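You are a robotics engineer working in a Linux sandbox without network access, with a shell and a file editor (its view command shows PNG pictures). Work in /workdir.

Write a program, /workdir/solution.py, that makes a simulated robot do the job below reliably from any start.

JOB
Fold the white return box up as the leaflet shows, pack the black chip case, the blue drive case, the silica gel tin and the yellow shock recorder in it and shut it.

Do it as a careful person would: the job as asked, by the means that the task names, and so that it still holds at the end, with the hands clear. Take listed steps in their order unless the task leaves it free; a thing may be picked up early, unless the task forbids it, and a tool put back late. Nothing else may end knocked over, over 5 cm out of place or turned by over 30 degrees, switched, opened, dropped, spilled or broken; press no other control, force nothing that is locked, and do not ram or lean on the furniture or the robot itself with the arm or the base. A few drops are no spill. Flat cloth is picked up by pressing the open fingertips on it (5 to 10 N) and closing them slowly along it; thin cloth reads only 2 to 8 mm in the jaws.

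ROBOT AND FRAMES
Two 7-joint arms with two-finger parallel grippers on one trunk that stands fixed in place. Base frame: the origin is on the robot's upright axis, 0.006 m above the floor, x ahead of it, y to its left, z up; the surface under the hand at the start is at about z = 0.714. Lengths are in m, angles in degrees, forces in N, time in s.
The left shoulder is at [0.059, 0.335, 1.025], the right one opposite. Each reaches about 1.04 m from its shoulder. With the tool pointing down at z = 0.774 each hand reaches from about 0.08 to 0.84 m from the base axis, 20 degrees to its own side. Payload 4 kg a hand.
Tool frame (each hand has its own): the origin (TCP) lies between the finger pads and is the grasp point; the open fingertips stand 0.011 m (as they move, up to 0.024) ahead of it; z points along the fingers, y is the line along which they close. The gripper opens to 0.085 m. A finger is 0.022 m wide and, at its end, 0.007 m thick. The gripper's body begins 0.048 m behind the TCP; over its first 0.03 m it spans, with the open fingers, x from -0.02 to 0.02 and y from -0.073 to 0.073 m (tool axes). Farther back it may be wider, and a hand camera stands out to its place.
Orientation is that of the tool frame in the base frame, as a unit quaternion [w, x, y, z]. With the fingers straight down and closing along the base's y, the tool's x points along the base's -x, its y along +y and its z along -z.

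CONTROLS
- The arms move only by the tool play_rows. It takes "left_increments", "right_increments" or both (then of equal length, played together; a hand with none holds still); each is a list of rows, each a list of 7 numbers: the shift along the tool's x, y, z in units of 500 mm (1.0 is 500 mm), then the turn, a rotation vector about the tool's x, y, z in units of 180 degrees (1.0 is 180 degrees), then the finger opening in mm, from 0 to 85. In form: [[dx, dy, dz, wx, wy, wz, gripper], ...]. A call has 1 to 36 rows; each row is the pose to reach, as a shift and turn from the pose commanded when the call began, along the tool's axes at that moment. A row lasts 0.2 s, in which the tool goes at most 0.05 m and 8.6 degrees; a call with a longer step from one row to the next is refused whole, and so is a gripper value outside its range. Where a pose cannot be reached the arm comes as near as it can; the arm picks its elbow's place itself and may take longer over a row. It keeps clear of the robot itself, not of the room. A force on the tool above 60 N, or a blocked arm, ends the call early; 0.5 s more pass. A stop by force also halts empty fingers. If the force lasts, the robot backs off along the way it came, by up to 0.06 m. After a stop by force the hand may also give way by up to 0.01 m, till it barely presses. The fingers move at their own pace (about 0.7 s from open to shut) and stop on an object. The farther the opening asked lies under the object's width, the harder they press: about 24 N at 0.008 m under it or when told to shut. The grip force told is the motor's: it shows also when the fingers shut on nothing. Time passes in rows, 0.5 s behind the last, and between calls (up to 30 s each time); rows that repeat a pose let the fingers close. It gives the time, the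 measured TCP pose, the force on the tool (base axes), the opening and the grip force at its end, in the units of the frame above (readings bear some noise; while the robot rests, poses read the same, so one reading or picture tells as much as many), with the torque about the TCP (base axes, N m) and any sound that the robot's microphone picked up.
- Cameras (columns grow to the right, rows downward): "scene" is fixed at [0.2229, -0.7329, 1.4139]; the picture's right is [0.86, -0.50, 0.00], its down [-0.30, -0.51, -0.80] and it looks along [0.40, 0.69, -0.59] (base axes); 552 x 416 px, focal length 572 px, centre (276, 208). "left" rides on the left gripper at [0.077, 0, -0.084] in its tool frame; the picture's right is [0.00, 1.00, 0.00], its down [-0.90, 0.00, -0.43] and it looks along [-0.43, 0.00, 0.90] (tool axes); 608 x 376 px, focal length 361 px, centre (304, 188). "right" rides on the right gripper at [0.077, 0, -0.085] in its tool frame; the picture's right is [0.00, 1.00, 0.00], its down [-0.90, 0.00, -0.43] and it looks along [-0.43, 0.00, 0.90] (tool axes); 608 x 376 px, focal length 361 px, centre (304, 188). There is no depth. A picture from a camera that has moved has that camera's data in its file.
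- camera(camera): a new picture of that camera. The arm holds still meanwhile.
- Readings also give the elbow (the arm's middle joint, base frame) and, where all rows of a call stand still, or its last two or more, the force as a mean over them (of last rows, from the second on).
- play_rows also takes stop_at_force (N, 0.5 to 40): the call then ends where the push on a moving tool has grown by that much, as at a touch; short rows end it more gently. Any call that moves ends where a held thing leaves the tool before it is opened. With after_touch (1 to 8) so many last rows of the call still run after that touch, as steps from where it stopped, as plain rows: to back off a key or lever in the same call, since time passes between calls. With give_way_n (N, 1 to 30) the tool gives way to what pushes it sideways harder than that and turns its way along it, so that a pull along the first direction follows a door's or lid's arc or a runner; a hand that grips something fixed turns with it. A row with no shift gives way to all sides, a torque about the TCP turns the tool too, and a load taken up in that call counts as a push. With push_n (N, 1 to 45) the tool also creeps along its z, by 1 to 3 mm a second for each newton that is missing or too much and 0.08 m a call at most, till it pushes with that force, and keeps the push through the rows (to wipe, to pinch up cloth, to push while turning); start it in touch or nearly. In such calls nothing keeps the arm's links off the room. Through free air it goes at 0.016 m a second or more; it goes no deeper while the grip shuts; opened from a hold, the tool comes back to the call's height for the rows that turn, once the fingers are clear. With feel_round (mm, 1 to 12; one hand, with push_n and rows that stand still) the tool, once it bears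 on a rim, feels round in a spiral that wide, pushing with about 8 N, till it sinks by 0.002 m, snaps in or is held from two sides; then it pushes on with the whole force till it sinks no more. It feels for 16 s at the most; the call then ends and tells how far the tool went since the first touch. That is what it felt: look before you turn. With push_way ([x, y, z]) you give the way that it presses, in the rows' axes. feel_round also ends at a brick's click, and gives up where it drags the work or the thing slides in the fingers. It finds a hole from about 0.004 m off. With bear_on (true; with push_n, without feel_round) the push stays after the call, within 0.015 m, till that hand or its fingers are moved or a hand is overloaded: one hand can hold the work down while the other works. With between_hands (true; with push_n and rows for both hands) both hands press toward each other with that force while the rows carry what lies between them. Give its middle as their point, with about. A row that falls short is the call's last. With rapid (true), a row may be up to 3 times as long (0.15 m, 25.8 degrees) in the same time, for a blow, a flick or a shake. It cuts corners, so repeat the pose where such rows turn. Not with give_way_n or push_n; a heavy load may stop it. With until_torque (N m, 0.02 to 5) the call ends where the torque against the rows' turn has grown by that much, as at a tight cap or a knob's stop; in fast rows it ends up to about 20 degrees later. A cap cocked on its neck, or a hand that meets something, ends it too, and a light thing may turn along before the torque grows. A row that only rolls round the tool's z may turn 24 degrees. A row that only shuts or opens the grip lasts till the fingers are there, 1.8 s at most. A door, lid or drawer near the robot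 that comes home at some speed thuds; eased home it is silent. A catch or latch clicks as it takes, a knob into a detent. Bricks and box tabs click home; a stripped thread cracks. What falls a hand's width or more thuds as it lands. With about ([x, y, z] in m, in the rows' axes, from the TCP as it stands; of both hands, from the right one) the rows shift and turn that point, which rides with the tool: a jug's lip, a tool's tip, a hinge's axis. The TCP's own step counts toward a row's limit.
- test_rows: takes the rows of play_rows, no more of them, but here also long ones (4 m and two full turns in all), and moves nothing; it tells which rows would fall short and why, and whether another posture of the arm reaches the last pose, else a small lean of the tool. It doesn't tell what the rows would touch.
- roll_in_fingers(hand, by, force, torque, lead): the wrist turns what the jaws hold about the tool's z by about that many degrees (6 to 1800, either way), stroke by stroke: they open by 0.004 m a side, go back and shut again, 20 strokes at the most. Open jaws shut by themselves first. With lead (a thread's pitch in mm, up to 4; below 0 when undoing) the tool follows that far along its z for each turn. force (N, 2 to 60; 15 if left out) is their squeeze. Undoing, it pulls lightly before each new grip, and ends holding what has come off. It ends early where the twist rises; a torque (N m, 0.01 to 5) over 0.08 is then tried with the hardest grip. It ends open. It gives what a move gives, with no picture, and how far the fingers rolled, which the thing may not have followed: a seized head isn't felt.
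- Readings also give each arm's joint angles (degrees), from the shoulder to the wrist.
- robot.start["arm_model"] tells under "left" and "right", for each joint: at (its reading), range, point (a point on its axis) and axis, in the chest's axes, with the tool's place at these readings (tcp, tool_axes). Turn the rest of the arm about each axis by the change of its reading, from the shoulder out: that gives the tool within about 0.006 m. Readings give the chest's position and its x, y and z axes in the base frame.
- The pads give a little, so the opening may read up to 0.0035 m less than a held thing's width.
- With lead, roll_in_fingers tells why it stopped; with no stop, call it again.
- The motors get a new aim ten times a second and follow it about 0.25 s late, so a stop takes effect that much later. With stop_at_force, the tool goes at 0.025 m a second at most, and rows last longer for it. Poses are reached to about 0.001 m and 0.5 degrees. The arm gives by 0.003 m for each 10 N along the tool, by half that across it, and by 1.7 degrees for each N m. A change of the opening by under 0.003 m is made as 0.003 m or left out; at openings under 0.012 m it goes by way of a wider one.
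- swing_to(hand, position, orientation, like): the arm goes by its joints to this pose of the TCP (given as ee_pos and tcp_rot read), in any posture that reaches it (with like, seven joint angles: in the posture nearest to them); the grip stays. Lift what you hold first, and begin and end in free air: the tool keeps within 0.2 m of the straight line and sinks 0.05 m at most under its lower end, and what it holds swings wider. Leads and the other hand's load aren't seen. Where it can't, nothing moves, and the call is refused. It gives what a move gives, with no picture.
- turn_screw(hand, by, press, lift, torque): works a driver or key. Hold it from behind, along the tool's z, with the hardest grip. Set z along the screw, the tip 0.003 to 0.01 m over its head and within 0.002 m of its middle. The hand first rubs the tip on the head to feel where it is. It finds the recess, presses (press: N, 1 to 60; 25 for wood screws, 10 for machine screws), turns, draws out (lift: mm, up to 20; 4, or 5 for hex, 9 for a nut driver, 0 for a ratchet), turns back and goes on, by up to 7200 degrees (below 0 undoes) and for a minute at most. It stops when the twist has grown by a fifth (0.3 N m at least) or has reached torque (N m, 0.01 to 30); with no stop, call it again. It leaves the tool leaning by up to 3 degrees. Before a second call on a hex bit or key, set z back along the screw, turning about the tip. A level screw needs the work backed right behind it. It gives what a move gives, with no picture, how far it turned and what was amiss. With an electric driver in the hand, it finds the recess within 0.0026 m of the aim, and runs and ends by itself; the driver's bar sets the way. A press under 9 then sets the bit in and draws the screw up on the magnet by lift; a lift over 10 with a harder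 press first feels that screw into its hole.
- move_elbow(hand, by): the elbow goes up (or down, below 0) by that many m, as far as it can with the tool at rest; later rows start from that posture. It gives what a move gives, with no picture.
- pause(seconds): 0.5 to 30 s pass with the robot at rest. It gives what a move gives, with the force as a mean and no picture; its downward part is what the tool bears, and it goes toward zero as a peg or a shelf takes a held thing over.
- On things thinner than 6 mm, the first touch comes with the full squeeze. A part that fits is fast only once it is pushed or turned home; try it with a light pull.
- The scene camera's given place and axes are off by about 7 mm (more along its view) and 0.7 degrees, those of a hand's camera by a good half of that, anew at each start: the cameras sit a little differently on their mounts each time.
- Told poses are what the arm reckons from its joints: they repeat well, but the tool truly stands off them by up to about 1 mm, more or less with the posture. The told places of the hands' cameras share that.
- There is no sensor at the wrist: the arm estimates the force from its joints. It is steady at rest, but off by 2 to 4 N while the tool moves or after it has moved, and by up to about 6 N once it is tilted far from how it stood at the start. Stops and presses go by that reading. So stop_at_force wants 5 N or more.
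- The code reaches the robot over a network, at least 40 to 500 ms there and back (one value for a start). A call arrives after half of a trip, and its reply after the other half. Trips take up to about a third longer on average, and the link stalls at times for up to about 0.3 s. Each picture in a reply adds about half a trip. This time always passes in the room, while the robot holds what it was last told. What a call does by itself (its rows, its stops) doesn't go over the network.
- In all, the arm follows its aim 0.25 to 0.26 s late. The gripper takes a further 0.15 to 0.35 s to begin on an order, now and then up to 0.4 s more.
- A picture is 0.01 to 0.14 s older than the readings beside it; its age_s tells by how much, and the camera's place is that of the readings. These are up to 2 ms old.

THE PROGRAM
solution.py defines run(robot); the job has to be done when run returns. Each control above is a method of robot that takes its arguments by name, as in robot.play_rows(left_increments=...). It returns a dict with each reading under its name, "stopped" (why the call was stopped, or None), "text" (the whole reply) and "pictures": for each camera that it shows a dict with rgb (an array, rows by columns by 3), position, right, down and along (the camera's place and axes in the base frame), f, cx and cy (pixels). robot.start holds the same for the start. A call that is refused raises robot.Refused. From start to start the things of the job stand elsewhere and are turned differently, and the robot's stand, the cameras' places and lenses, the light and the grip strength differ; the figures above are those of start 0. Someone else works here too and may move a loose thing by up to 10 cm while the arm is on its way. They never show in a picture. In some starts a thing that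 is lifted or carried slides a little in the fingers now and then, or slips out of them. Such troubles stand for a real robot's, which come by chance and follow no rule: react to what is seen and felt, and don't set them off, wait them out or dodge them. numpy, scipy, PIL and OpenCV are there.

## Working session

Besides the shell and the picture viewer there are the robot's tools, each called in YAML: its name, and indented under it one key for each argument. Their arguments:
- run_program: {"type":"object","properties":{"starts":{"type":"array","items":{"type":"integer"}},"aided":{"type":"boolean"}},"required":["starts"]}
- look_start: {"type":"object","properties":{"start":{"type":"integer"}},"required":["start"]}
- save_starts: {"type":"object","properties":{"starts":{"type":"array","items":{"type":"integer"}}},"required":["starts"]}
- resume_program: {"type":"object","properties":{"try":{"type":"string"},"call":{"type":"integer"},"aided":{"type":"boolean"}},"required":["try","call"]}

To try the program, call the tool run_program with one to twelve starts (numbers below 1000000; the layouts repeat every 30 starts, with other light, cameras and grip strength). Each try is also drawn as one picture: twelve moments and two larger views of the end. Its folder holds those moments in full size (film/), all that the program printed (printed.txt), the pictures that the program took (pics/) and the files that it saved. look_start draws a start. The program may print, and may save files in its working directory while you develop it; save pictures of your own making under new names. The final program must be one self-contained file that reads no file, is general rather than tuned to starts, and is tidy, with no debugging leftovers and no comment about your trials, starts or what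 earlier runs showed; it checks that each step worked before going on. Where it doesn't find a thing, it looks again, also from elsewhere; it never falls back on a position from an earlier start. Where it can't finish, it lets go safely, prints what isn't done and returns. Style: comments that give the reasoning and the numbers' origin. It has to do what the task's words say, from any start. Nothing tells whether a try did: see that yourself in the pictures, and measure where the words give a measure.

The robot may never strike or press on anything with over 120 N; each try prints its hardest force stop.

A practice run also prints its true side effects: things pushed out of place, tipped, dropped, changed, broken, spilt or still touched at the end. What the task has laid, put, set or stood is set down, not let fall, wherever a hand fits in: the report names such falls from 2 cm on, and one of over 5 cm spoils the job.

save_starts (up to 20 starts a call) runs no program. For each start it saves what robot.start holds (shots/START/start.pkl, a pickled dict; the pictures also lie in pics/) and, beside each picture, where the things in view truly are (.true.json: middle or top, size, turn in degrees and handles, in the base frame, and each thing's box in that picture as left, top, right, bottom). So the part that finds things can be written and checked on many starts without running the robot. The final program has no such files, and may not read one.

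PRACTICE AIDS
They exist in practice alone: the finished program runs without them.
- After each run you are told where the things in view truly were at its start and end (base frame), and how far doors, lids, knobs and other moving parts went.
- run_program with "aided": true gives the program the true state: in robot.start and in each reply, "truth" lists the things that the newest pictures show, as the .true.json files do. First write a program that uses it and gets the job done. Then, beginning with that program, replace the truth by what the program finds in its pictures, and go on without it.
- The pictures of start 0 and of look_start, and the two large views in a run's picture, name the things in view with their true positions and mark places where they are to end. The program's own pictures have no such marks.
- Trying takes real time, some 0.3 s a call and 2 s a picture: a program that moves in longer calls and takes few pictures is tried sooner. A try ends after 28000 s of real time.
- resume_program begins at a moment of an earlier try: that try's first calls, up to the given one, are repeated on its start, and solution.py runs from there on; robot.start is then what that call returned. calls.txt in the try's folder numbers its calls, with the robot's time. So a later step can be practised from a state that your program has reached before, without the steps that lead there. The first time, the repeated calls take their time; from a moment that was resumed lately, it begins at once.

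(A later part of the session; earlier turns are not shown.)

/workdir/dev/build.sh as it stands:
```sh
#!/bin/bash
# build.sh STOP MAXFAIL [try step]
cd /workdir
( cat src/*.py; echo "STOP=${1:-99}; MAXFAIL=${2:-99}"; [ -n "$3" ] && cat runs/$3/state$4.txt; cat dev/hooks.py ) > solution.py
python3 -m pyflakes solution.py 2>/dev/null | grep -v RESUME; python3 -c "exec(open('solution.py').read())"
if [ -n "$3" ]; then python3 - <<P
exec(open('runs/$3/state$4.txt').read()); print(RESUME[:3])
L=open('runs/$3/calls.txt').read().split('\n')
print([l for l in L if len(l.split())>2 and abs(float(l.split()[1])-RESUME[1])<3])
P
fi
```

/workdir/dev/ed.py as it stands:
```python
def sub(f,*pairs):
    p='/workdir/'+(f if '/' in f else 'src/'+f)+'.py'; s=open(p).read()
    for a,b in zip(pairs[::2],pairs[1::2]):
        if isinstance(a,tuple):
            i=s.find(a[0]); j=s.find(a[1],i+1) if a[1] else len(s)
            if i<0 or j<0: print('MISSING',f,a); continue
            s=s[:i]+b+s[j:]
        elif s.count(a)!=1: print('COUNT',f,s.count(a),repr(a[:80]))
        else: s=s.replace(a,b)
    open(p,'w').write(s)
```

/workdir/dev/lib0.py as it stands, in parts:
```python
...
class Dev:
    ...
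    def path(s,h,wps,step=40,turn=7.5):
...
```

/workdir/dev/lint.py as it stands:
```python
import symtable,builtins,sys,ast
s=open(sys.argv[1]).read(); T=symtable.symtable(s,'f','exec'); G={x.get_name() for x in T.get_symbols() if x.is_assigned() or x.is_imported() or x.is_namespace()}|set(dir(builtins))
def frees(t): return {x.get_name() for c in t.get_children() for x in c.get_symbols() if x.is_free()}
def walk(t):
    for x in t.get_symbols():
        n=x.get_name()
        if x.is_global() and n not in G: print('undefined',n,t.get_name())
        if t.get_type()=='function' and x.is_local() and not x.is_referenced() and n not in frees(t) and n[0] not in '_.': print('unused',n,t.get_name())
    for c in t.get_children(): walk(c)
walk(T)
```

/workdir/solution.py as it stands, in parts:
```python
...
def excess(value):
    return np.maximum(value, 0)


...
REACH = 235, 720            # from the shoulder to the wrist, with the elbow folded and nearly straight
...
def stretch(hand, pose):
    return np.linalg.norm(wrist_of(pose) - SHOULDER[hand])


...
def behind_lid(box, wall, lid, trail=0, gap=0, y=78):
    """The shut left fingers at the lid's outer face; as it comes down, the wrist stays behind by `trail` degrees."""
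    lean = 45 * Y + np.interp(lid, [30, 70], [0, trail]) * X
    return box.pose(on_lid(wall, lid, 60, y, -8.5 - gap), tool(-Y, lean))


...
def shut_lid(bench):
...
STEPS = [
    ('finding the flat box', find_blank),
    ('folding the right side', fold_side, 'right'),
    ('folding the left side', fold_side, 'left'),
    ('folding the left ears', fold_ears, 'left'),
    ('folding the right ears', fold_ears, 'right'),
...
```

```bash
cd /workdir && python3 - <<'E'
import sys; sys.path.insert(0,'dev')
from ed import sub
sub('h_lid', """    # Near the shoulder the elbow would fold to its end; a degree of trail takes the wrist 4 mm out.
    trail = min(excess(REACH[0] + 40 - stretch('left', behind_lid(box, 90, 70))) / 4, 24)
""", """    # The elbow must not fold to its end, though the loose tray may slide under this push and bring
    # the wrist 40 mm nearer the shoulder.  A degree of trail takes the wrist about 4 mm out.
    trail = min(excess(REACH[0] + 80 - stretch('left', behind_lid(box, 90, 70))) / 4, 24)
""")
E
cat > dev/r202.sh <<'S'
#!/bin/bash
cd /workdir; dev/build.sh 99 99 083_start202 13 >/dev/null; cat >> solution.py <<E
FRESH=1
def first13(bench):
    if not NOW.get('did'):
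        NOW['did']=1
        $1
    shut_lid(bench)
STEPS[13]=('shut',first13)
E
S
chmod +x dev/r202.sh; dev/r202.sh "bench.box.update({k:TRUE[k] for k in ('x','y','yaw')}); bench.arms.aim['right']=opened(bench.arms.aim['right'],0)"
```

```text
(no output)
```

resume_program:
  try: "079_start202"
  call: 511
  aided: true

```text
start 202: the program ran to its end; ended at 1219 s after 29 calls; force stops 0; side effects: none; picture: runs/085_start202/film.png
truly, at the start (base frame, m): white return box middle [0.4, 0.24, 0.719], turned -66.0 degrees; black chip case middle [0.457, 0.031, 0.726], turned -63.0 degrees; white return box inside top [0.402, 0.241, 0.721], turned -66.0 degrees; blue drive case middle [0.717, 0.155, 0.726], turned 107.0 degrees; silica gel tin middle [0.541, 0.065, 0.726], turned 43.0 degrees; yellow shock recorder middle [0.65, 0.11, 0.727], turned -58.0 degrees; folded blue t-shirt middle [0.6, -0.161, 0.747], turned -74.0 degrees; folded blue t-shirt middle [0.616, -0.151, 0.727], turned -76.0 degrees; white return box left lid wing middle [0.557, 0.437, 0.719], turned to 0.0 degrees (shut 90.0, open 0.0); white return box left back ear middle [0.451, 0.401, 0.719], turned to 0.0 degrees (shut 90.0, open 0.0); white return box lid middle [0.601, 0.328, 0.719], turned to 0.0 degrees (shut 90.0, open 0.0); white return box back wall middle [0.503, 0.285, 0.719], turned to -0.0 degrees (shut 90.0, open 0.0); white return box lid flap middle [0.695, 0.369, 0.719], turned to 0.0 degrees (shut 90.0, open 0.0); white return box left side middle [0.349, 0.357, 0.719], turned to 0.0 degrees (shut 90.0, open 0.0); white return box right side middle [0.451, 0.124, 0.719], turned to 0.0 degrees (shut 90.0, open 0.0); white return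 box right front ear middle [0.348, 0.079, 0.719], turned to -0.0 degrees (shut 90.0, open 0.0)
truly, at the end (base frame, m): white return box middle [0.415, 0.105, 0.719], turned -56.0 degrees; black chip case middle [0.413, 0.054, 0.729], turned -58.0 degrees; white return box inside top [0.417, 0.106, 0.721], turned -56.0 degrees; blue drive case middle [0.37, 0.124, 0.729], turned 121.0 degrees; silica gel tin middle [0.471, 0.09, 0.729], turned 60.0 degrees; yellow shock recorder middle [0.432, 0.157, 0.73], turned 30.0 degrees; white return box lid middle [0.421, 0.108, 0.77], turned to 92.1 degrees (shut 90.0, open 0.0); white return box right lid wing middle [0.472, 0.026, 0.751], turned to 91.5 degrees (shut 90.0, open 0.0); white return box wall top middle [0.346, 0.058, 0.77], turned to 90.2 degrees (shut 90.0, open 0.0); white return box right side middle [0.472, 0.021, 0.745], turned to 91.3 degrees (shut 90.0, open 0.0); white return box lid flap middle [0.353, 0.063, 0.749], turned to 87.6 degrees (shut 90.0, open 0.0); white return box inner wall middle [0.349, 0.06, 0.745], turned to 89.0 degrees (shut 90.0, open 0.0); white return box front wall middle [0.343, 0.056, 0.745], turned to 89.4 degrees (shut 90.0, open 0.0); white return box right back ear middle [0.523, 0.09, 0.744], turned to 93.3 degrees (shut 90.0, open 0.0); white return box left back ear middle [0.443, 0.21, 0.744], turned to 93.4 degrees (shut 90.0, open 0.0); white return box back wall middle [0.488, 0.153, 0.745], turned to 87.8 degrees (shut 90.0, open 0.0)
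truly, parts that move: white return box left lid wing turns from 90 (shut) to 0 (open) degrees: 0 at the start, 0 to 91.2 on the way, 91.2 at the end; white return box left back ear turns from 90 (shut) to 0 (open) degrees: 0 at the start, 0 to 96.8 on the way, 93.4 at the end; white return box lid turns from 90 (shut) to 0 (open) degrees: 0 at the start, 0 to 92.1 on the way, 92.1 at the end; white return box back wall turns from 90 (shut) to 0 (open) degrees: -0 at the start, -0 to 90.7 on the way, 87.8 at the end; white return box lid flap turns from 90 (shut) to 0 (open) degrees: 0 at the start, 0 to 104.2 on the way, 87.6 at the end; white return box left side turns from 90 (shut) to 0 (open) degrees: 0 at the start, 0 to 91.5 on the way, 91.5 at the end; white return box right side turns from 90 (shut) to 0 (open) degrees: 0 at the start, 0 to 91.4 on the way, 91.3 at the end; white return box right front ear turns from 90 (shut) to 0 (open) degrees: -0 at the start, -0 to 89.6 on the way, 89.6 at the end
The box is folded, packed and shut.
```

```bash
cd /workdir && cut -c1-170 runs/085_start202/log.txt | head -22; dev/r202.sh "bench.box.update({'x':419.7,'y':107.4,'yaw':30,'back wall':92,'lid':56})"
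```

```text
== 13 shut t=1137.2
  1155s r[-84 -70 37] F[-1 -2 14] g9.6 L[-0 -38]c-90 x=425 y=112 yaw=27 RFE=90 WT=92 IW=89 FW=90 RS=91 RBE=98 LW=91 LS=92 BW=42 LBE=94 
  1159s l[184 149 68] F[-1 -1 2] g0.0 L[0 45]c-90 LID=11 
  1162s l[51 78 102] F[4 -2 4] g0.0 L[4 45]c-84 x=423 LBE=97 LID=42 RW=92 
  1165s r[-84 -70 37] F[-0 -2 0] g26 L[0 -38]c-89 
  1166s r[-85 -108 78] F[-1 -1 0] g26 L[0 -38]c-90 x=421 y=110 yaw=29 BW=91 LID=39 
  1168s l[35 78 86] F[4 -2 6] g0.0 L[10 45]c-76 x=417 y=106 yaw=31 LID=57 FL=64 
  1175s r[-91 -125 190] F[-3 -2 -2] g85 L[-15 -51]c116 
  1175s pic1 right 
  LOOK True sup 0.93 err [1.5 -2.2 0.3 -0.3] LID 57/57 0.3s
  1177s l[33 79 82] F[2 -0 2] g0.0 L[11 45]c-74 x=408 y=99 yaw=34 LID=62 
  1184s r[-61 -0 165] F[-1 -0 1] g50 L[-30 -0]c-90 
  1186s r[-62 0 113] F[-0 0 2] g50 L[-30 -0]c-90 x=411 y=101 BW=88 LBE=95 LID=71 FL=67 
  1187s l[38 78 106] F[1 -0 -1] g0.0 L[11 44]c-75 
  1189s l[118 -0 44] F[2 -1 0] g0.0 L[0 25]c-90 
  1191s l[100 -0 43] F[3 0 -0] g0.0 L[0 25]c-90 
  1194s l[99 -0 44] F[8 -1 -1] g0.0 L[-0 25]c-90 r[-50 1 96] F[-7 1 3] g50 L[-29 -0]c-90 x=414 y=103 RBE=95 BW=86 LID=77 FL=103 
  1196s l[99 -0 43] F[7 -1 -0] g0.0 L[-0 25]c-90 r[-53 1 69] F[-6 1 1] g50 L[-29 -0]c-90 BW=88 LID=84 
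  1199s l[99 0 44] F[3 0 0] g0.0 L[0 25]c-90 r[-55 1 56] F[0 -0 2] g50 L[4 -0]c-90 y=105 LID=91 FL=88 
  1204s 
  1206s l[118 0 43] F[0 -0 2] g0.0 L[0 25]c-90 r[-55 1 81] F[0 -1 1] g50 L[4 -0]c-90 
  1210s l[131 215 218] F[-1 -2 0] g0.0 L[10 17]c-120 
```

resume_program:
  try: "079_start202"
  call: 528
  aided: true

```text
start 202: the program ran to its end; ended at 1280 s after 40 calls; force stops 0; side effects: none; picture: runs/086_start202/film.png
truly, at the start (base frame, m): white return box middle [0.4, 0.24, 0.719], turned -66.0 degrees; black chip case middle [0.457, 0.031, 0.726], turned -63.0 degrees; white return box inside top [0.402, 0.241, 0.721], turned -66.0 degrees; blue drive case middle [0.717, 0.155, 0.726], turned 107.0 degrees; silica gel tin middle [0.541, 0.065, 0.726], turned 43.0 degrees; yellow shock recorder middle [0.65, 0.11, 0.727], turned -58.0 degrees; folded blue t-shirt middle [0.6, -0.161, 0.747], turned -74.0 degrees; folded blue t-shirt middle [0.616, -0.151, 0.727], turned -76.0 degrees; white return box left lid wing middle [0.557, 0.437, 0.719], turned to 0.0 degrees (shut 90.0, open 0.0); white return box left back ear middle [0.451, 0.401, 0.719], turned to 0.0 degrees (shut 90.0, open 0.0); white return box lid middle [0.601, 0.328, 0.719], turned to 0.0 degrees (shut 90.0, open 0.0); white return box back wall middle [0.503, 0.285, 0.719], turned to -0.0 degrees (shut 90.0, open 0.0); white return box lid flap middle [0.695, 0.369, 0.719], turned to 0.0 degrees (shut 90.0, open 0.0); white return box left side middle [0.349, 0.357, 0.719], turned to 0.0 degrees (shut 90.0, open 0.0); white return box right side middle [0.451, 0.124, 0.719], turned to 0.0 degrees (shut 90.0, open 0.0); white return box right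 front ear middle [0.348, 0.079, 0.719], turned to -0.0 degrees (shut 90.0, open 0.0)
truly, at the end (base frame, m): white return box middle [0.47, 0.108, 0.719], turned -66.0 degrees; white return box lid middle [0.476, 0.111, 0.77], turned to 92.6 degrees (shut 90.0, open 0.0); white return box right lid wing middle [0.513, 0.022, 0.75], turned to 91.5 degrees (shut 90.0, open 0.0); white return box wall top middle [0.394, 0.074, 0.771], turned to 88.6 degrees (shut 90.0, open 0.0); white return box right side middle [0.512, 0.016, 0.745], turned to 91.1 degrees (shut 90.0, open 0.0); white return box lid flap middle [0.401, 0.077, 0.748], turned to 87.2 degrees (shut 90.0, open 0.0); white return box inner wall middle [0.397, 0.076, 0.746], turned to 90.6 degrees (shut 90.0, open 0.0); white return box front wall middle [0.391, 0.073, 0.745], turned to 89.4 degrees (shut 90.0, open 0.0); white return box back wall middle [0.55, 0.145, 0.745], turned to 87.9 degrees (shut 90.0, open 0.0); white return box left lid wing middle [0.433, 0.198, 0.75], turned to 91.1 degrees (shut 90.0, open 0.0); white return box left side middle [0.428, 0.2, 0.745], turned to 91.5 degrees (shut 90.0, open 0.0); white return box left front ear middle [0.365, 0.139, 0.744], turned to 89.6 degrees (shut 90.0, open 0.0); folded blue t-shirt middle [0.6, -0.161, 0.747], turned -74.0 degrees; folded blue t-shirt middle [0.616, -0.151, 0.727], turned -76.0 degrees
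truly, parts that move: white return box left lid wing turns from 90 (shut) to 0 (open) degrees: 0 at the start, 0 to 91.2 on the way, 91.1 at the end; white return box left back ear turns from 90 (shut) to 0 (open) degrees: 0 at the start, 0 to 94.8 on the way, 94.6 at the end; white return box lid turns from 90 (shut) to 0 (open) degrees: 0 at the start, 0 to 92.6 on the way, 92.6 at the end; white return box back wall turns from 90 (shut) to 0 (open) degrees: -0 at the start, -0 to 90.7 on the way, 87.9 at the end; white return box lid flap turns from 90 (shut) to 0 (open) degrees: 0 at the start, 0 to 108.9 on the way, 87.2 at the end; white return box left side turns from 90 (shut) to 0 (open) degrees: 0 at the start, 0 to 91.5 on the way, 91.5 at the end; white return box right side turns from 90 (shut) to 0 (open) degrees: 0 at the start, 0 to 91.3 on the way, 91.1 at the end; white return box right front ear turns from 90 (shut) to 0 (open) degrees: -0 at the start, -0 to -0 on the way, -0 at the end
The box is folded, packed and shut.
```

```bash
cd /workdir && cut -c1-170 runs/086_start202/log.txt
```

```text
== 13 shut t=1137.2
  1189s l[126 217 217] F[2 -1 1] g0.0 L[10 18]c-120 x=398 y=109 yaw=40 LW=91 FL=64 LID=31 RS=91 LS=92 WT=90 BW=45 FW=90 RW=92 IW=89 LFE=90 
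  1192s r[-10 -85 239] F[-3 -0 -2] g85 L[-7 -41]c98 
  1192s pic1 right RBE=98 LBE=95 
  LOOK True sup 0.83 err [0.4 -0.1 0.3 -0.3] LID 47/31! 5.7s
  1205s r[-84 -112 93] F[-0 -2 -1] g36 L[0 -38]c-90 
  1207s r[-83 -70 37] F[-2 -1 1] g36 L[-0 -38]c-90 
  1210s r[-83 -69 36] F[-3 -1 1] g9.6 L[-0 -38]c-90 
  1214s r[-42 -88 36] F[-2 -1 -0] g9.6 L[-11 -36]c-108 x=473 yaw=22 
  1216s r[-82 -69 36] F[-3 -3 10] g9.6 L[0 -38]c-90 y=111 
  1219s l[175 150 77] F[1 -1 1] g0.0 L[0 45]c-90 
  1223s l[50 79 102] F[4 -2 2] g0.0 L[0 45]c-90 E1343 J[5 40 27 125 -85 62 158] LID=49 
  1226s r[-82 -69 36] F[-2 -1 -0] g26 L[0 -38]c-89 WT=89 IW=91 
  1227s r[-83 -106 78] F[-0 -1 -1] g26 L[0 -38]c-90 y=109 BW=87 
  1229s l[35 79 87] F[2 -3 3] g0.0 L[0 45]c-90 E1334 J[4 42 26 128 -88 62 164] yaw=24 LID=63 BW=91 
  1236s r[-91 -126 190] F[-3 -1 -0] g85 L[-15 -51]c116 
  1236s pic2 right 
  LOOK True sup 0.96 err [1.2 -2.0 0.3 -0.4] LID 62/63 0.3s
  1238s l[33 79 83] F[4 1 2] g0.0 L[-0 45]c-91 E1334 J[5 42 26 130 -91 61 166] x=469 y=107 LID=67 
  1244s r[-61 0 166] F[1 -0 0] g50 L[-30 -0]c-90 
  1246s r[-62 -0 112] F[0 -0 0] g50 L[-30 -0]c-90 FL=66 
  1248s l[38 78 108] F[1 -0 -0] g0.0 L[0 45]c-91 E1354 J[5 38 27 129 -87 61 160] 
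  1250s l[117 0 44] F[-0 -1 -0] g0.0 L[-0 25]c-90 
  1251s l[99 0 45] F[2 -1 1] g0.0 L[-0 25]c-90 
  1254s l[97 0 45] F[6 -0 -0] g0.0 L[-0 25]c-90 r[-49 1 95] F[-5 0 -0] g51 L[-29 -0]c-90 FL=108 LID=71 
  1257s l[97 0 45] F[6 -0 -0] g0.0 L[-0 25]c-90 r[-52 0 69] F[-3 0 0] g51 L[-30 -0]c-90 LID=81 
  1259s l[99 0 45] F[2 -0 1] g0.0 L[-0 25]c-90 r[-55 0 55] F[-0 0 1] g50 L[4 -0]c-90 FL=88 LID=92 BW=89 
  1265s 
  1267s l[117 0 45] F[-0 0 -1] g0.0 L[-0 25]c-90 r[-55 0 81] F[0 0 -2] g50 L[4 -0]c-90 
  1271s l[52 253 217] F[1 -2 0] g0.0 L[8 18]c-114 
    test right: row 6, 7, 8 (row 6: joint 6, 7; short by 0.006 m and 56.0 degrees; another posture of the arm [69 53 42 78 -37 67 -88]
  1277s r[-25 -81 238] F[-3 1 -2] g85 L[-20 -37]c59 
  1277s pic3 right 
  LOOK True sup 0.94 err [1.2 -0.9 0.3 0.4] BW 89/88 LID 90/93 2.4s
  1277s pic4 right 
  PARTS
END 1276.9
```

```bash
cd /workdir && cat src/*.py > solution.py; python3 dev/lint.py solution.py | grep -i undefined; awk 'length>120' solution.py | wc -l; cp solution.py tmp/final_v4.py; diff tmp/final_v3.py solution.py; grep -n "open(\|truth\|pickle" solution.py
```

```text
0
929a930,931
>         # A search by the sure panels alone must not count on the others to hide them.
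>         unfolded = self.box.but({name: low for ranges in unsure for name, (low, _) in ranges.items()})
931,932c933,934
<         for searches, panels in ((near, PANELS), (wide + near, sure), (wide + near, PANELS)):
<             box = self.box
---
>         for box, searches, panels in ((self.box, near, PANELS), (unfolded, wide + near, sure),
>                                       (self.box, wide + near, PANELS)):
935a938
>             box = box.but({name: self.box[name] for name in moved})
1703c1706
<                       flap_grip(box, 109, lid=LEANING), backing(box, 92)]
---
>                       flap_grip(box, 109, lid=LEANING), behind_lid(box, 90, 70), backing(box, 92)]
1786a1790,1795
> def behind_lid(box, wall, lid, trail=0, gap=0, y=78):
>     """The shut left fingers at the lid's outer face; as it comes down, the wrist stays behind by `trail` degrees."""
>     lean = 45 * Y + np.interp(lid, [30, 70], [0, trail]) * X
>     return box.pose(on_lid(wall, lid, 60, y, -8.5 - gap), tool(-Y, lean))
> 
> 
1789,1792c1798,1801
<     def behind(wall, lid, gap=0, y=78):
<         return bench.box.pose(on_lid(wall, lid, 60, y, -8.5 - gap), tool(-Y, 45 * Y))
< 
<     arms, rest = bench.arms, lid_angles(bench.box)
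---
>     arms, box, rest = bench.arms, bench.box, lid_angles(bench.box)
>     # The elbow must not fold to its end, though the loose tray may slide under this push and bring
>     # the wrist 40 mm nearer the shoulder.  A degree of trail takes the wrist about 4 mm out.
>     trail = min(excess(REACH[0] + 80 - stretch('left', behind_lid(box, 90, 70))) / 4, 24)
1794,1797c1803,1807
<     _, push = bench.approach('left', [[
<         [behind(*rest, 22, 150)],
<         [behind(*(rest + t * ((90, 25) - rest)), excess(22 - 44 * t)) for t in np.linspace(0, 1, 10)]
<         + [behind(90, a) for a in steps(30, 45, 5)]]])
---
>     _, push, lower = bench.approach('left', [[
>         [behind_lid(box, *rest, gap=22, y=150)],
>         [behind_lid(box, *(rest + t * ((90, 25) - rest)), gap=excess(22 - 44 * t)) for t in np.linspace(0, 1, 10)]
>         + [behind_lid(box, 90, a, trail) for a in steps(30, 45, 5)],
>         [behind_lid(box, 90, a, trail) for a in steps(45, 66, 5)]]])
1800,1801c1810,1811
<     arms.move({'left': [behind(90, a) for a in steps(45, 66, 5)]})
<     bench.box.update({'back wall': 90, 'lid': 62})
---
>     arms.move({'left': lower})
>     box.update({'back wall': 90, 'lid': 62})
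1803c1813
<     arms.move({'left': [behind(90, 70)]}, 4)
---
>     arms.move({'left': [behind_lid(bench.box, 90, 70, trail)]}, 4)
1870a1881
>         slide_tray(bench, wrists_at_lid(bench.box))
```

run_program:
  starts: [232,217,210,212,214,219,221,223,226,230,235,239]

```text
start 232: the program ran to its end; ended at 1172 s after 489 calls; force stops 0; side effects: none; picture: runs/087_start232/film.png
truly, at the start (base frame, m): white return box middle [0.4, 0.24, 0.726], turned -66.0 degrees; black chip case middle [0.457, 0.031, 0.733], turned -63.0 degrees; white return box inside top [0.402, 0.241, 0.727], turned -66.0 degrees; blue drive case middle [0.717, 0.155, 0.733], turned 107.0 degrees; silica gel tin middle [0.541, 0.065, 0.733], turned 43.0 degrees; yellow shock recorder middle [0.65, 0.11, 0.733], turned -58.0 degrees; white return box back wall middle [0.503, 0.285, 0.726], turned to -0.0 degrees (shut 90.0, open 0.0); white return box lid middle [0.601, 0.328, 0.726], turned to 0.0 degrees (shut 90.0, open 0.0); white return box left back ear middle [0.451, 0.401, 0.726], turned to 0.0 degrees (shut 90.0, open 0.0); white return box left lid wing middle [0.557, 0.437, 0.726], turned to 0.0 degrees (shut 90.0, open 0.0); white return box right side middle [0.451, 0.124, 0.726], turned to 0.0 degrees (shut 90.0, open 0.0); white return box right front ear middle [0.348, 0.079, 0.726], turned to -0.0 degrees (shut 90.0, open 0.0); folded blue t-shirt middle [0.6, -0.161, 0.754], turned -74.0 degrees; folded blue t-shirt middle [0.616, -0.151, 0.733], turned -76.0 degrees; white return box right lid wing middle [0.651, 0.223, 0.726], turned to 0.0 degrees (shut 90.0, open 0.0); white return box right back ear middle [0.553, 0.169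, 0.726], turned to 0.0 degrees (shut 90.0, open 0.0)
truly, at the end (base frame, m): white return box middle [0.429, 0.122, 0.726], turned -64.0 degrees; black chip case middle [0.485, 0.101, 0.736], turned -66.0 degrees; white return box inside top [0.431, 0.123, 0.727], turned -64.0 degrees; blue drive case middle [0.389, 0.145, 0.736], turned 115.0 degrees; silica gel tin middle [0.452, 0.169, 0.736], turned 50.0 degrees; yellow shock recorder middle [0.421, 0.074, 0.736], turned -65.0 degrees; white return box lid middle [0.435, 0.125, 0.776], turned to 92.2 degrees (shut 90.0, open 0.0); white return box right lid wing middle [0.475, 0.037, 0.757], turned to 91.4 degrees (shut 90.0, open 0.0); white return box wall top middle [0.355, 0.085, 0.777], turned to 89.3 degrees (shut 90.0, open 0.0); white return box right side middle [0.474, 0.032, 0.751], turned to 91.4 degrees (shut 90.0, open 0.0); white return box lid flap middle [0.362, 0.089, 0.755], turned to 87.6 degrees (shut 90.0, open 0.0); white return box inner wall middle [0.358, 0.087, 0.752], turned to 89.9 degrees (shut 90.0, open 0.0); white return box front wall middle [0.352, 0.084, 0.751], turned to 89.4 degrees (shut 90.0, open 0.0); white return box right back ear middle [0.534, 0.093, 0.75], turned to 94.6 degrees (shut 90.0, open 0.0); white return box back wall middle [0.508, 0.161, 0.751], turned to 88.0 degrees (shut 90.0, open 0.0); white return box left back ear middle [0.47, 0.223, 0.75], turned to 94.6 degrees (shut 90.0, open 0.0)
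truly, parts that move: white return box back wall turns from 90 (shut) to 0 (open) degrees: -0 at the start, -0.3 to 90.7 on the way, 88 at the end; white return box lid turns from 90 (shut) to 0 (open) degrees: 0 at the start, -0.8 to 92.2 on the way, 92.2 at the end; white return box left back ear turns from 90 (shut) to 0 (open) degrees: 0 at the start, -68.3 to 162.8 on the way, 94.6 at the end; white return box left lid wing turns from 90 (shut) to 0 (open) degrees: 0 at the start, -0.1 to 153.2 on the way, 91.7 at the end; white return box right side turns from 90 (shut) to 0 (open) degrees: 0 at the start, 0 to 158.4 on the way, 91.4 at the end; white return box right front ear turns from 90 (shut) to 0 (open) degrees: -0 at the start, -70.5 to 156.8 on the way, 89.6 at the end; white return box right lid wing turns from 90 (shut) to 0 (open) degrees: 0 at the start, -0.3 to 152.8 on the way, 91.4 at the end; white return box right back ear turns from 90 (shut) to 0 (open) degrees: 0 at the start, -70.5 to 166.6 on the way, 94.6 at the end
The box is folded, packed and shut.

start 217: the program ran to its end; ended at 805 s after 350 calls; force stops 0; side effects: none; picture: runs/087_start217/film.png
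truly, at the start (base frame, m): white return box middle [0.472, -0.027, 0.722], turned -88.0 degrees; black chip case middle [0.285, -0.227, 0.729], turned 82.0 degrees; white return box inside top [0.474, -0.026, 0.724], turned -88.0 degrees; blue drive case middle [0.393, -0.236, 0.729], turned -151.0 degrees; silica gel tin middle [0.53, -0.229, 0.729], turned -90.0 degrees; yellow shock recorder middle [0.636, -0.23, 0.73], turned 154.0 degrees; folded blue t-shirt middle [0.446, -0.462, 0.75], turned -92.0 degrees; folded blue t-shirt middle [0.464, -0.458, 0.73], turned -95.0 degrees; white return box left side middle [0.467, 0.101, 0.722], turned to 0.0 degrees (shut 90.0, open 0.0); white return box left front ear middle [0.355, 0.096, 0.722], turned to -0.0 degrees (shut 90.0, open 0.0); return box leaflet middle [0.807, -0.439, 0.853], turned -96.0 degrees; white return box left back ear middle [0.579, 0.104, 0.722], turned to 0.0 degrees (shut 90.0, open 0.0); white return box front wall middle [0.36, -0.03, 0.722], turned to -0.0 degrees (shut 90.0, open 0.0); blue t-shirt middle [0.364, -0.799, 0.764], its own corners (two of the hem, then the upper outer ends) [[0.275, -0.855, 0.722], [0.314, -0.659, 0.722], [0.29, -0.745, 0.763], [0.312, -0.768, 0.722]], the middle of its top edge [0.311, -0.905, 0.722], 14% lying open; white return box back wall middle [0.584, -0.023, 0.722], turned to -0.0 degrees (shut 90.0, open 0.0); white return box wall top middle [0.331, -0.032, 0.722], turned to -0.0 degrees (shut 90.0, open 0.0)
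truly, at the end (base frame, m): white return box middle [0.449, -0.021, 0.722], turned -82.0 degrees; black chip case middle [0.427, -0.064, 0.732], turned 97.0 degrees; white return box inside top [0.451, -0.02, 0.724], turned -82.0 degrees; blue drive case middle [0.42, 0.012, 0.732], turned -84.0 degrees; silica gel tin middle [0.494, -0.06, 0.732], turned -88.0 degrees; yellow shock recorder middle [0.489, 0.017, 0.733], turned -176.0 degrees; white return box right lid wing middle [0.467, -0.116, 0.753], turned to 91.5 degrees (shut 90.0, open 0.0); white return box lid middle [0.456, -0.02, 0.773], turned to 92.1 degrees (shut 90.0, open 0.0); white return box right side middle [0.464, -0.12, 0.748], turned to 91.5 degrees (shut 90.0, open 0.0); white return box wall top middle [0.367, -0.032, 0.773], turned to 84.1 degrees (shut 90.0, open 0.0); white return box right back ear middle [0.541, -0.081, 0.747], turned to 92.5 degrees (shut 90.0, open 0.0); white return box lid flap middle [0.375, -0.031, 0.752], turned to 87.6 degrees (shut 90.0, open 0.0); white return box inner wall middle [0.37, -0.032, 0.749], turned to 95.1 degrees (shut 90.0, open 0.0); white return box front wall middle [0.363, -0.033, 0.748], turned to 89.5 degrees (shut 90.0, open 0.0); white return box back wall middle [0.536, -0.008, 0.748], turned to 87.7 degrees (shut 90.0, open 0.0); white return box left lid wing middle [0.439, 0.075, 0.753], turned to 91.2 degrees (shut 90.0, open 0.0)
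truly, parts that move: white return box left side turns from 90 (shut) to 0 (open) degrees: 0 at the start, 0 to 159 on the way, 91.5 at the end; white return box left front ear turns from 90 (shut) to 0 (open) degrees: -0 at the start, -72.6 to 156.8 on the way, 89.6 at the end; white return box left back ear turns from 90 (shut) to 0 (open) degrees: 0 at the start, -72.5 to 160.4 on the way, 92.5 at the end; white return box front wall turns from 90 (shut) to 0 (open) degrees: -0 at the start, -0 to 90.5 on the way, 89.5 at the end; white return box back wall turns from 90 (shut) to 0 (open) degrees: -0 at the start, -0.7 to 90.6 on the way, 87.7 at the end; white return box wall top turns from 90 (shut) to 0 (open) degrees: -0 at the start, -1.6 to 90.9 on the way, 84.1 at the end; white return box right side turns from 90 (shut) to 0 (open) degrees: 0 at the start, 0 to 158.9 on the way, 91.5 at the end; white return box right back ear turns from 90 (shut) to 0 (open) degrees: 0 at the start, -72.2 to 163.2 on the way, 92.5 at the end
The box is folded, packed and shut.

start 210: the program ran to its end; ended at 823 s after 362 calls; force stops 0; side effects: none; picture: runs/087_start210/film.png
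truly, at the start (base frame, m): white return box middle [0.49, 0.116, 0.72], turned -70.0 degrees; black chip case middle [0.264, -0.03, 0.727], turned 170.0 degrees; white return box inside top [0.491, 0.117, 0.722], turned -70.0 degrees; blue drive case middle [0.385, -0.071, 0.727], turned -51.0 degrees; silica gel tin middle [0.48, -0.089, 0.727], turned -90.0 degrees; yellow shock recorder middle [0.584, -0.086, 0.728], turned 43.0 degrees; white return box left back ear middle [0.55, 0.274, 0.72], turned to 0.0 degrees (shut 90.0, open 0.0); white return box left side middle [0.446, 0.236, 0.72], turned to 0.0 degrees (shut 90.0, open 0.0); folded blue t-shirt middle [0.453, -0.313, 0.748], turned -89.0 degrees; white return box back wall middle [0.595, 0.155, 0.72], turned to -0.0 degrees (shut 90.0, open 0.0); white return box left lid wing middle [0.658, 0.303, 0.72], turned to 0.0 degrees (shut 90.0, open 0.0); folded blue t-shirt middle [0.47, -0.308, 0.728], turned -92.0 degrees; white return box lid middle [0.695, 0.192, 0.72], turned to 0.0 degrees (shut 90.0, open 0.0); white return box left front ear middle [0.34, 0.196, 0.72], turned to -0.0 degrees (shut 90.0, open 0.0); white return box front wall middle [0.384, 0.077, 0.72], turned to -0.0 degrees (shut 90.0, open 0.0); white return box right front ear middle [0.428, -0.042, 0.72], turned to -0.0 degrees (shut 90.0, open 0.0)
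truly, at the end (base frame, m): white return box middle [0.459, 0.118, 0.72], turned -64.0 degrees; black chip case middle [0.514, 0.095, 0.73], turned -156.0 degrees; white return box inside top [0.461, 0.119, 0.722], turned -64.0 degrees; blue drive case middle [0.418, 0.138, 0.73], turned -65.0 degrees; silica gel tin middle [0.455, 0.069, 0.73], turned -93.0 degrees; yellow shock recorder middle [0.485, 0.167, 0.731], turned 25.0 degrees; white return box right lid wing middle [0.506, 0.033, 0.75], turned to 92.1 degrees (shut 90.0, open 0.0); white return box lid middle [0.465, 0.121, 0.77], turned to 92.9 degrees (shut 90.0, open 0.0); white return box wall top middle [0.385, 0.081, 0.772], turned to 85.7 degrees (shut 90.0, open 0.0); white return box right side middle [0.504, 0.028, 0.746], turned to 91.4 degrees (shut 90.0, open 0.0); white return box lid flap middle [0.392, 0.084, 0.748], turned to 86.9 degrees (shut 90.0, open 0.0); white return box inner wall middle [0.388, 0.082, 0.747], turned to 93.4 degrees (shut 90.0, open 0.0); white return box front wall middle [0.382, 0.079, 0.746], turned to 89.5 degrees (shut 90.0, open 0.0); white return box right back ear middle [0.565, 0.089, 0.745], turned to 93.4 degrees (shut 90.0, open 0.0); white return box back wall middle [0.538, 0.157, 0.746], turned to 87.9 degrees (shut 90.0, open 0.0); white return box left lid wing middle [0.42, 0.206, 0.75], turned to 90.8 degrees (shut 90.0, open 0.0)
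truly, parts that move: white return box left back ear turns from 90 (shut) to 0 (open) degrees: 0 at the start, -71.5 to 160.2 on the way, 93.3 at the end; white return box left side turns from 90 (shut) to 0 (open) degrees: 0 at the start, 0 to 158.7 on the way, 91.4 at the end; white return box back wall turns from 90 (shut) to 0 (open) degrees: -0 at the start, -0.3 to 90.7 on the way, 87.9 at the end; white return box left lid wing turns from 90 (shut) to 0 (open) degrees: 0 at the start, -0.3 to 151.8 on the way, 90.8 at the end; white return box lid turns from 90 (shut) to 0 (open) degrees: 0 at the start, -0.8 to 92.9 on the way, 92.9 at the end; white return box left front ear turns from 90 (shut) to 0 (open) degrees: -0 at the start, -71.6 to 156.3 on the way, 89.6 at the end; white return box front wall turns from 90 (shut) to 0 (open) degrees: -0 at the start, -0 to 90.6 on the way, 89.5 at the end; white return box right front ear turns from 90 (shut) to 0 (open) degrees: -0 at the start, -71.8 to 158.6 on the way, 89.6 at the end
The box is folded, packed and shut.

start 212: the program ran to its end; ended at 783 s after 347 calls; force stops 0; side effects: none; picture: runs/087_start212/film.png
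truly, at the start (base frame, m): white return box middle [0.455, 0.093, 0.713], turned -108.0 degrees; white return box inside top [0.457, 0.093, 0.715], turned -108.0 degrees; silica gel tin middle [0.521, -0.13, 0.72], turned -87.0 degrees; yellow shock recorder middle [0.585, -0.141, 0.721], turned -95.0 degrees; white return box left side middle [0.493, 0.214, 0.713], turned to 0.0 degrees (shut 90.0, open 0.0); white return box left back ear middle [0.6, 0.18, 0.713], turned to 0.0 degrees (shut 90.0, open 0.0); folded blue t-shirt middle [0.436, -0.342, 0.741], turned -99.0 degrees; folded blue t-shirt middle [0.454, -0.34, 0.721], turned -101.0 degrees; return box leaflet middle [0.792, -0.375, 0.845], turned -97.0 degrees; white return box right lid wing middle [0.632, -0.086, 0.713], turned to 0.0 degrees (shut 90.0, open 0.0); white return box left front ear middle [0.386, 0.248, 0.713], turned to -0.0 degrees (shut 90.0, open 0.0); white return box right back ear middle [0.523, -0.062, 0.713], turned to 0.0 degrees (shut 90.0, open 0.0); white return box left lid wing middle [0.702, 0.137, 0.713], turned to 0.0 degrees (shut 90.0, open 0.0); white return box back wall middle [0.562, 0.059, 0.713], turned to -0.0 degrees (shut 90.0, open 0.0); white return box lid middle [0.664, 0.027, 0.713], turned to 0.0 degrees (shut 90.0, open 0.0); white return box front wall middle [0.348, 0.127, 0.713], turned to -0.0 degrees (shut 90.0, open 0.0)
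truly, at the end (base frame, m): white return box middle [0.445, 0.105, 0.713], turned -75.0 degrees; black chip case middle [0.475, 0.146, 0.723], turned 102.0 degrees; white return box inside top [0.446, 0.106, 0.715], turned -75.0 degrees; blue drive case middle [0.425, 0.058, 0.723], turned 104.0 degrees; silica gel tin middle [0.41, 0.136, 0.723], turned -49.0 degrees; yellow shock recorder middle [0.493, 0.07, 0.724], turned -169.0 degrees; white return box lid middle [0.451, 0.107, 0.764], turned to 92.7 degrees (shut 90.0, open 0.0); white return box right lid wing middle [0.473, 0.013, 0.744], turned to 91.6 degrees (shut 90.0, open 0.0); white return box wall top middle [0.364, 0.084, 0.764], turned to 89.8 degrees (shut 90.0, open 0.0); white return box right side middle [0.471, 0.008, 0.739], turned to 91.4 degrees (shut 90.0, open 0.0); white return box lid flap middle [0.372, 0.086, 0.742], turned to 87.0 degrees (shut 90.0, open 0.0); white return box inner wall middle [0.368, 0.085, 0.739], turned to 89.4 degrees (shut 90.0, open 0.0); white return box front wall middle [0.361, 0.083, 0.739], turned to 89.4 degrees (shut 90.0, open 0.0); white return box right back ear middle [0.543, 0.057, 0.738], turned to 91.9 degrees (shut 90.0, open 0.0); white return box left lid wing middle [0.423, 0.2, 0.744], turned to 90.9 degrees (shut 90.0, open 0.0); white return box back wall middle [0.529, 0.128, 0.739], turned to 87.7 degrees (shut 90.0, open 0.0)
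truly, parts that move: white return box left side turns from 90 (shut) to 0 (open) degrees: 0 at the start, 0 to 159.3 on the way, 91.5 at the end; white return box left back ear turns from 90 (shut) to 0 (open) degrees: 0 at the start, -73.4 to 160.6 on the way, 91.9 at the end; white return box right lid wing turns from 90 (shut) to 0 (open) degrees: 0 at the start, -0.1 to 153.2 on the way, 91.6 at the end; white return box left front ear turns from 90 (shut) to 0 (open) degrees: -0 at the start, -73.5 to 157.7 on the way, 89.6 at the end; white return box right back ear turns from 90 (shut) to 0 (open) degrees: 0 at the start, -71.5 to 163.4 on the way, 91.9 at the end; white return box left lid wing turns from 90 (shut) to 0 (open) degrees: 0 at the start, -0.1 to 152 on the way, 90.9 at the end; white return box back wall turns from 90 (shut) to 0 (open) degrees: -0 at the start, -0.7 to 90.6 on the way, 87.7 at the end; white return box lid turns from 90 (shut) to 0 (open) degrees: 0 at the start, -0.8 to 92.7 on the way, 92.7 at the end
The box is folded, packed and shut.

start 214: the program ran to its end; ended at 867 s after 352 calls; force stops 0; side effects: none; picture: runs/087_start214/film.png
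truly, at the start (base frame, m): white return box middle [0.531, 0.104, 0.721], turned -95.0 degrees; black chip case middle [0.387, -0.111, 0.728], turned -48.0 degrees; white return box inside top [0.533, 0.104, 0.723], turned -95.0 degrees; blue drive case middle [0.495, -0.119, 0.728], turned 122.0 degrees; silica gel tin middle [0.649, -0.119, 0.728], turned -147.0 degrees; yellow shock recorder middle [0.732, -0.121, 0.729], turned 87.0 degrees; folded blue t-shirt middle [0.5, -0.374, 0.749], turned -92.0 degrees; folded blue t-shirt middle [0.518, -0.37, 0.729], turned -95.0 degrees; white return box left side middle [0.542, 0.231, 0.721], turned to 0.0 degrees (shut 90.0, open 0.0); white return box left front ear middle [0.43, 0.241, 0.721], turned to -0.0 degrees (shut 90.0, open 0.0); white return box front wall middle [0.42, 0.114, 0.721], turned to -0.0 degrees (shut 90.0, open 0.0); white return box wall top middle [0.391, 0.116, 0.721], turned to -0.0 degrees (shut 90.0, open 0.0); white return box left back ear middle [0.654, 0.221, 0.721], turned to 0.0 degrees (shut 90.0, open 0.0); return box leaflet middle [0.837, -0.431, 0.853], turned -92.0 degrees; white return box back wall middle [0.643, 0.095, 0.721], turned to -0.0 degrees (shut 90.0, open 0.0); white return box inner wall middle [0.363, 0.119, 0.721], turned to -0.0 degrees (shut 90.0, open 0.0)
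truly, at the end (base frame, m): white return box middle [0.466, 0.094, 0.721], turned -75.0 degrees; black chip case middle [0.515, 0.057, 0.731], turned 12.0 degrees; white return box inside top [0.468, 0.094, 0.723], turned -75.0 degrees; blue drive case middle [0.435, 0.121, 0.731], turned 103.0 degrees; silica gel tin middle [0.452, 0.045, 0.731], turned -138.0 degrees; yellow shock recorder middle [0.499, 0.132, 0.732], turned 11.0 degrees; white return box lid middle [0.473, 0.096, 0.772], turned to 92.8 degrees (shut 90.0, open 0.0); white return box right lid wing middle [0.495, 0.002, 0.752], turned to 91.7 degrees (shut 90.0, open 0.0); white return box wall top middle [0.386, 0.072, 0.773], turned to 86.6 degrees (shut 90.0, open 0.0); white return box right side middle [0.493, -0.004, 0.747], turned to 91.4 degrees (shut 90.0, open 0.0); white return box lid flap middle [0.394, 0.074, 0.75], turned to 87.0 degrees (shut 90.0, open 0.0); white return box inner wall middle [0.389, 0.073, 0.748], turned to 92.6 degrees (shut 90.0, open 0.0); white return box front wall middle [0.382, 0.071, 0.747], turned to 89.5 degrees (shut 90.0, open 0.0); white return box right back ear middle [0.564, 0.045, 0.746], turned to 92.5 degrees (shut 90.0, open 0.0); white return box back wall middle [0.551, 0.117, 0.747], turned to 87.8 degrees (shut 90.0, open 0.0); white return box left lid wing middle [0.445, 0.188, 0.752], turned to 91.3 degrees (shut 90.0, open 0.0)
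truly, parts that move: white return box left side turns from 90 (shut) to 0 (open) degrees: 0 at the start, 0 to 157.9 on the way, 91.5 at the end; white return box left front ear turns from 90 (shut) to 0 (open) degrees: -0 at the start, -69 to 156.7 on the way, 89.6 at the end; white return box front wall turns from 90 (shut) to 0 (open) degrees: -0 at the start, -0 to 90.5 on the way, 89.5 at the end; white return box wall top turns from 90 (shut) to 0 (open) degrees: -0 at the start, -1.6 to 94.1 on the way, 86.6 at the end; white return box left back ear turns from 90 (shut) to 0 (open) degrees: 0 at the start, -68.9 to 161.1 on the way, 92.4 at the end; white return box back wall turns from 90 (shut) to 0 (open) degrees: -0 at the start, -0.5 to 90.6 on the way, 87.8 at the end; white return box inner wall turns from 90 (shut) to 0 (open) degrees: -0 at the start, -0 to 110.5 on the way, 92.6 at the end; white return box right side turns from 90 (shut) to 0 (open) degrees: 0 at the start, 0 to 156.3 on the way, 91.4 at the end
The box is folded, packed and shut.

start 219: the program ran to its end; ended at 786 s after 349 calls; force stops 0; side effects: none; picture: runs/087_start219/film.png
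truly, at the start (base frame, m): white return box middle [0.556, 0.113, 0.721], turned -92.0 degrees; black chip case middle [0.338, -0.032, 0.728], turned 54.0 degrees; white return box inside top [0.558, 0.113, 0.723], turned -92.0 degrees; blue drive case middle [0.348, -0.108, 0.728], turned -11.0 degrees; silica gel tin middle [0.461, -0.129, 0.728], turned 47.0 degrees; yellow shock recorder middle [0.649, -0.109, 0.729], turned 167.0 degrees; white return box left side middle [0.561, 0.24, 0.721], turned to 0.0 degrees (shut 90.0, open 0.0); white return box left back ear middle [0.673, 0.235, 0.721], turned to 0.0 degrees (shut 90.0, open 0.0); white return box left front ear middle [0.449, 0.244, 0.721], turned to -0.0 degrees (shut 90.0, open 0.0); white return box back wall middle [0.668, 0.108, 0.721], turned to -0.0 degrees (shut 90.0, open 0.0); white return box front wall middle [0.444, 0.117, 0.721], turned to -0.0 degrees (shut 90.0, open 0.0); white return box wall top middle [0.415, 0.118, 0.721], turned to -0.0 degrees (shut 90.0, open 0.0); white return box left lid wing middle [0.783, 0.22, 0.721], turned to 0.0 degrees (shut 90.0, open 0.0); white return box inner wall middle [0.387, 0.119, 0.721], turned to -0.0 degrees (shut 90.0, open 0.0); folded blue t-shirt middle [0.467, -0.354, 0.749], turned -95.0 degrees; folded blue t-shirt middle [0.485, -0.351, 0.729], turned -97.0 degrees
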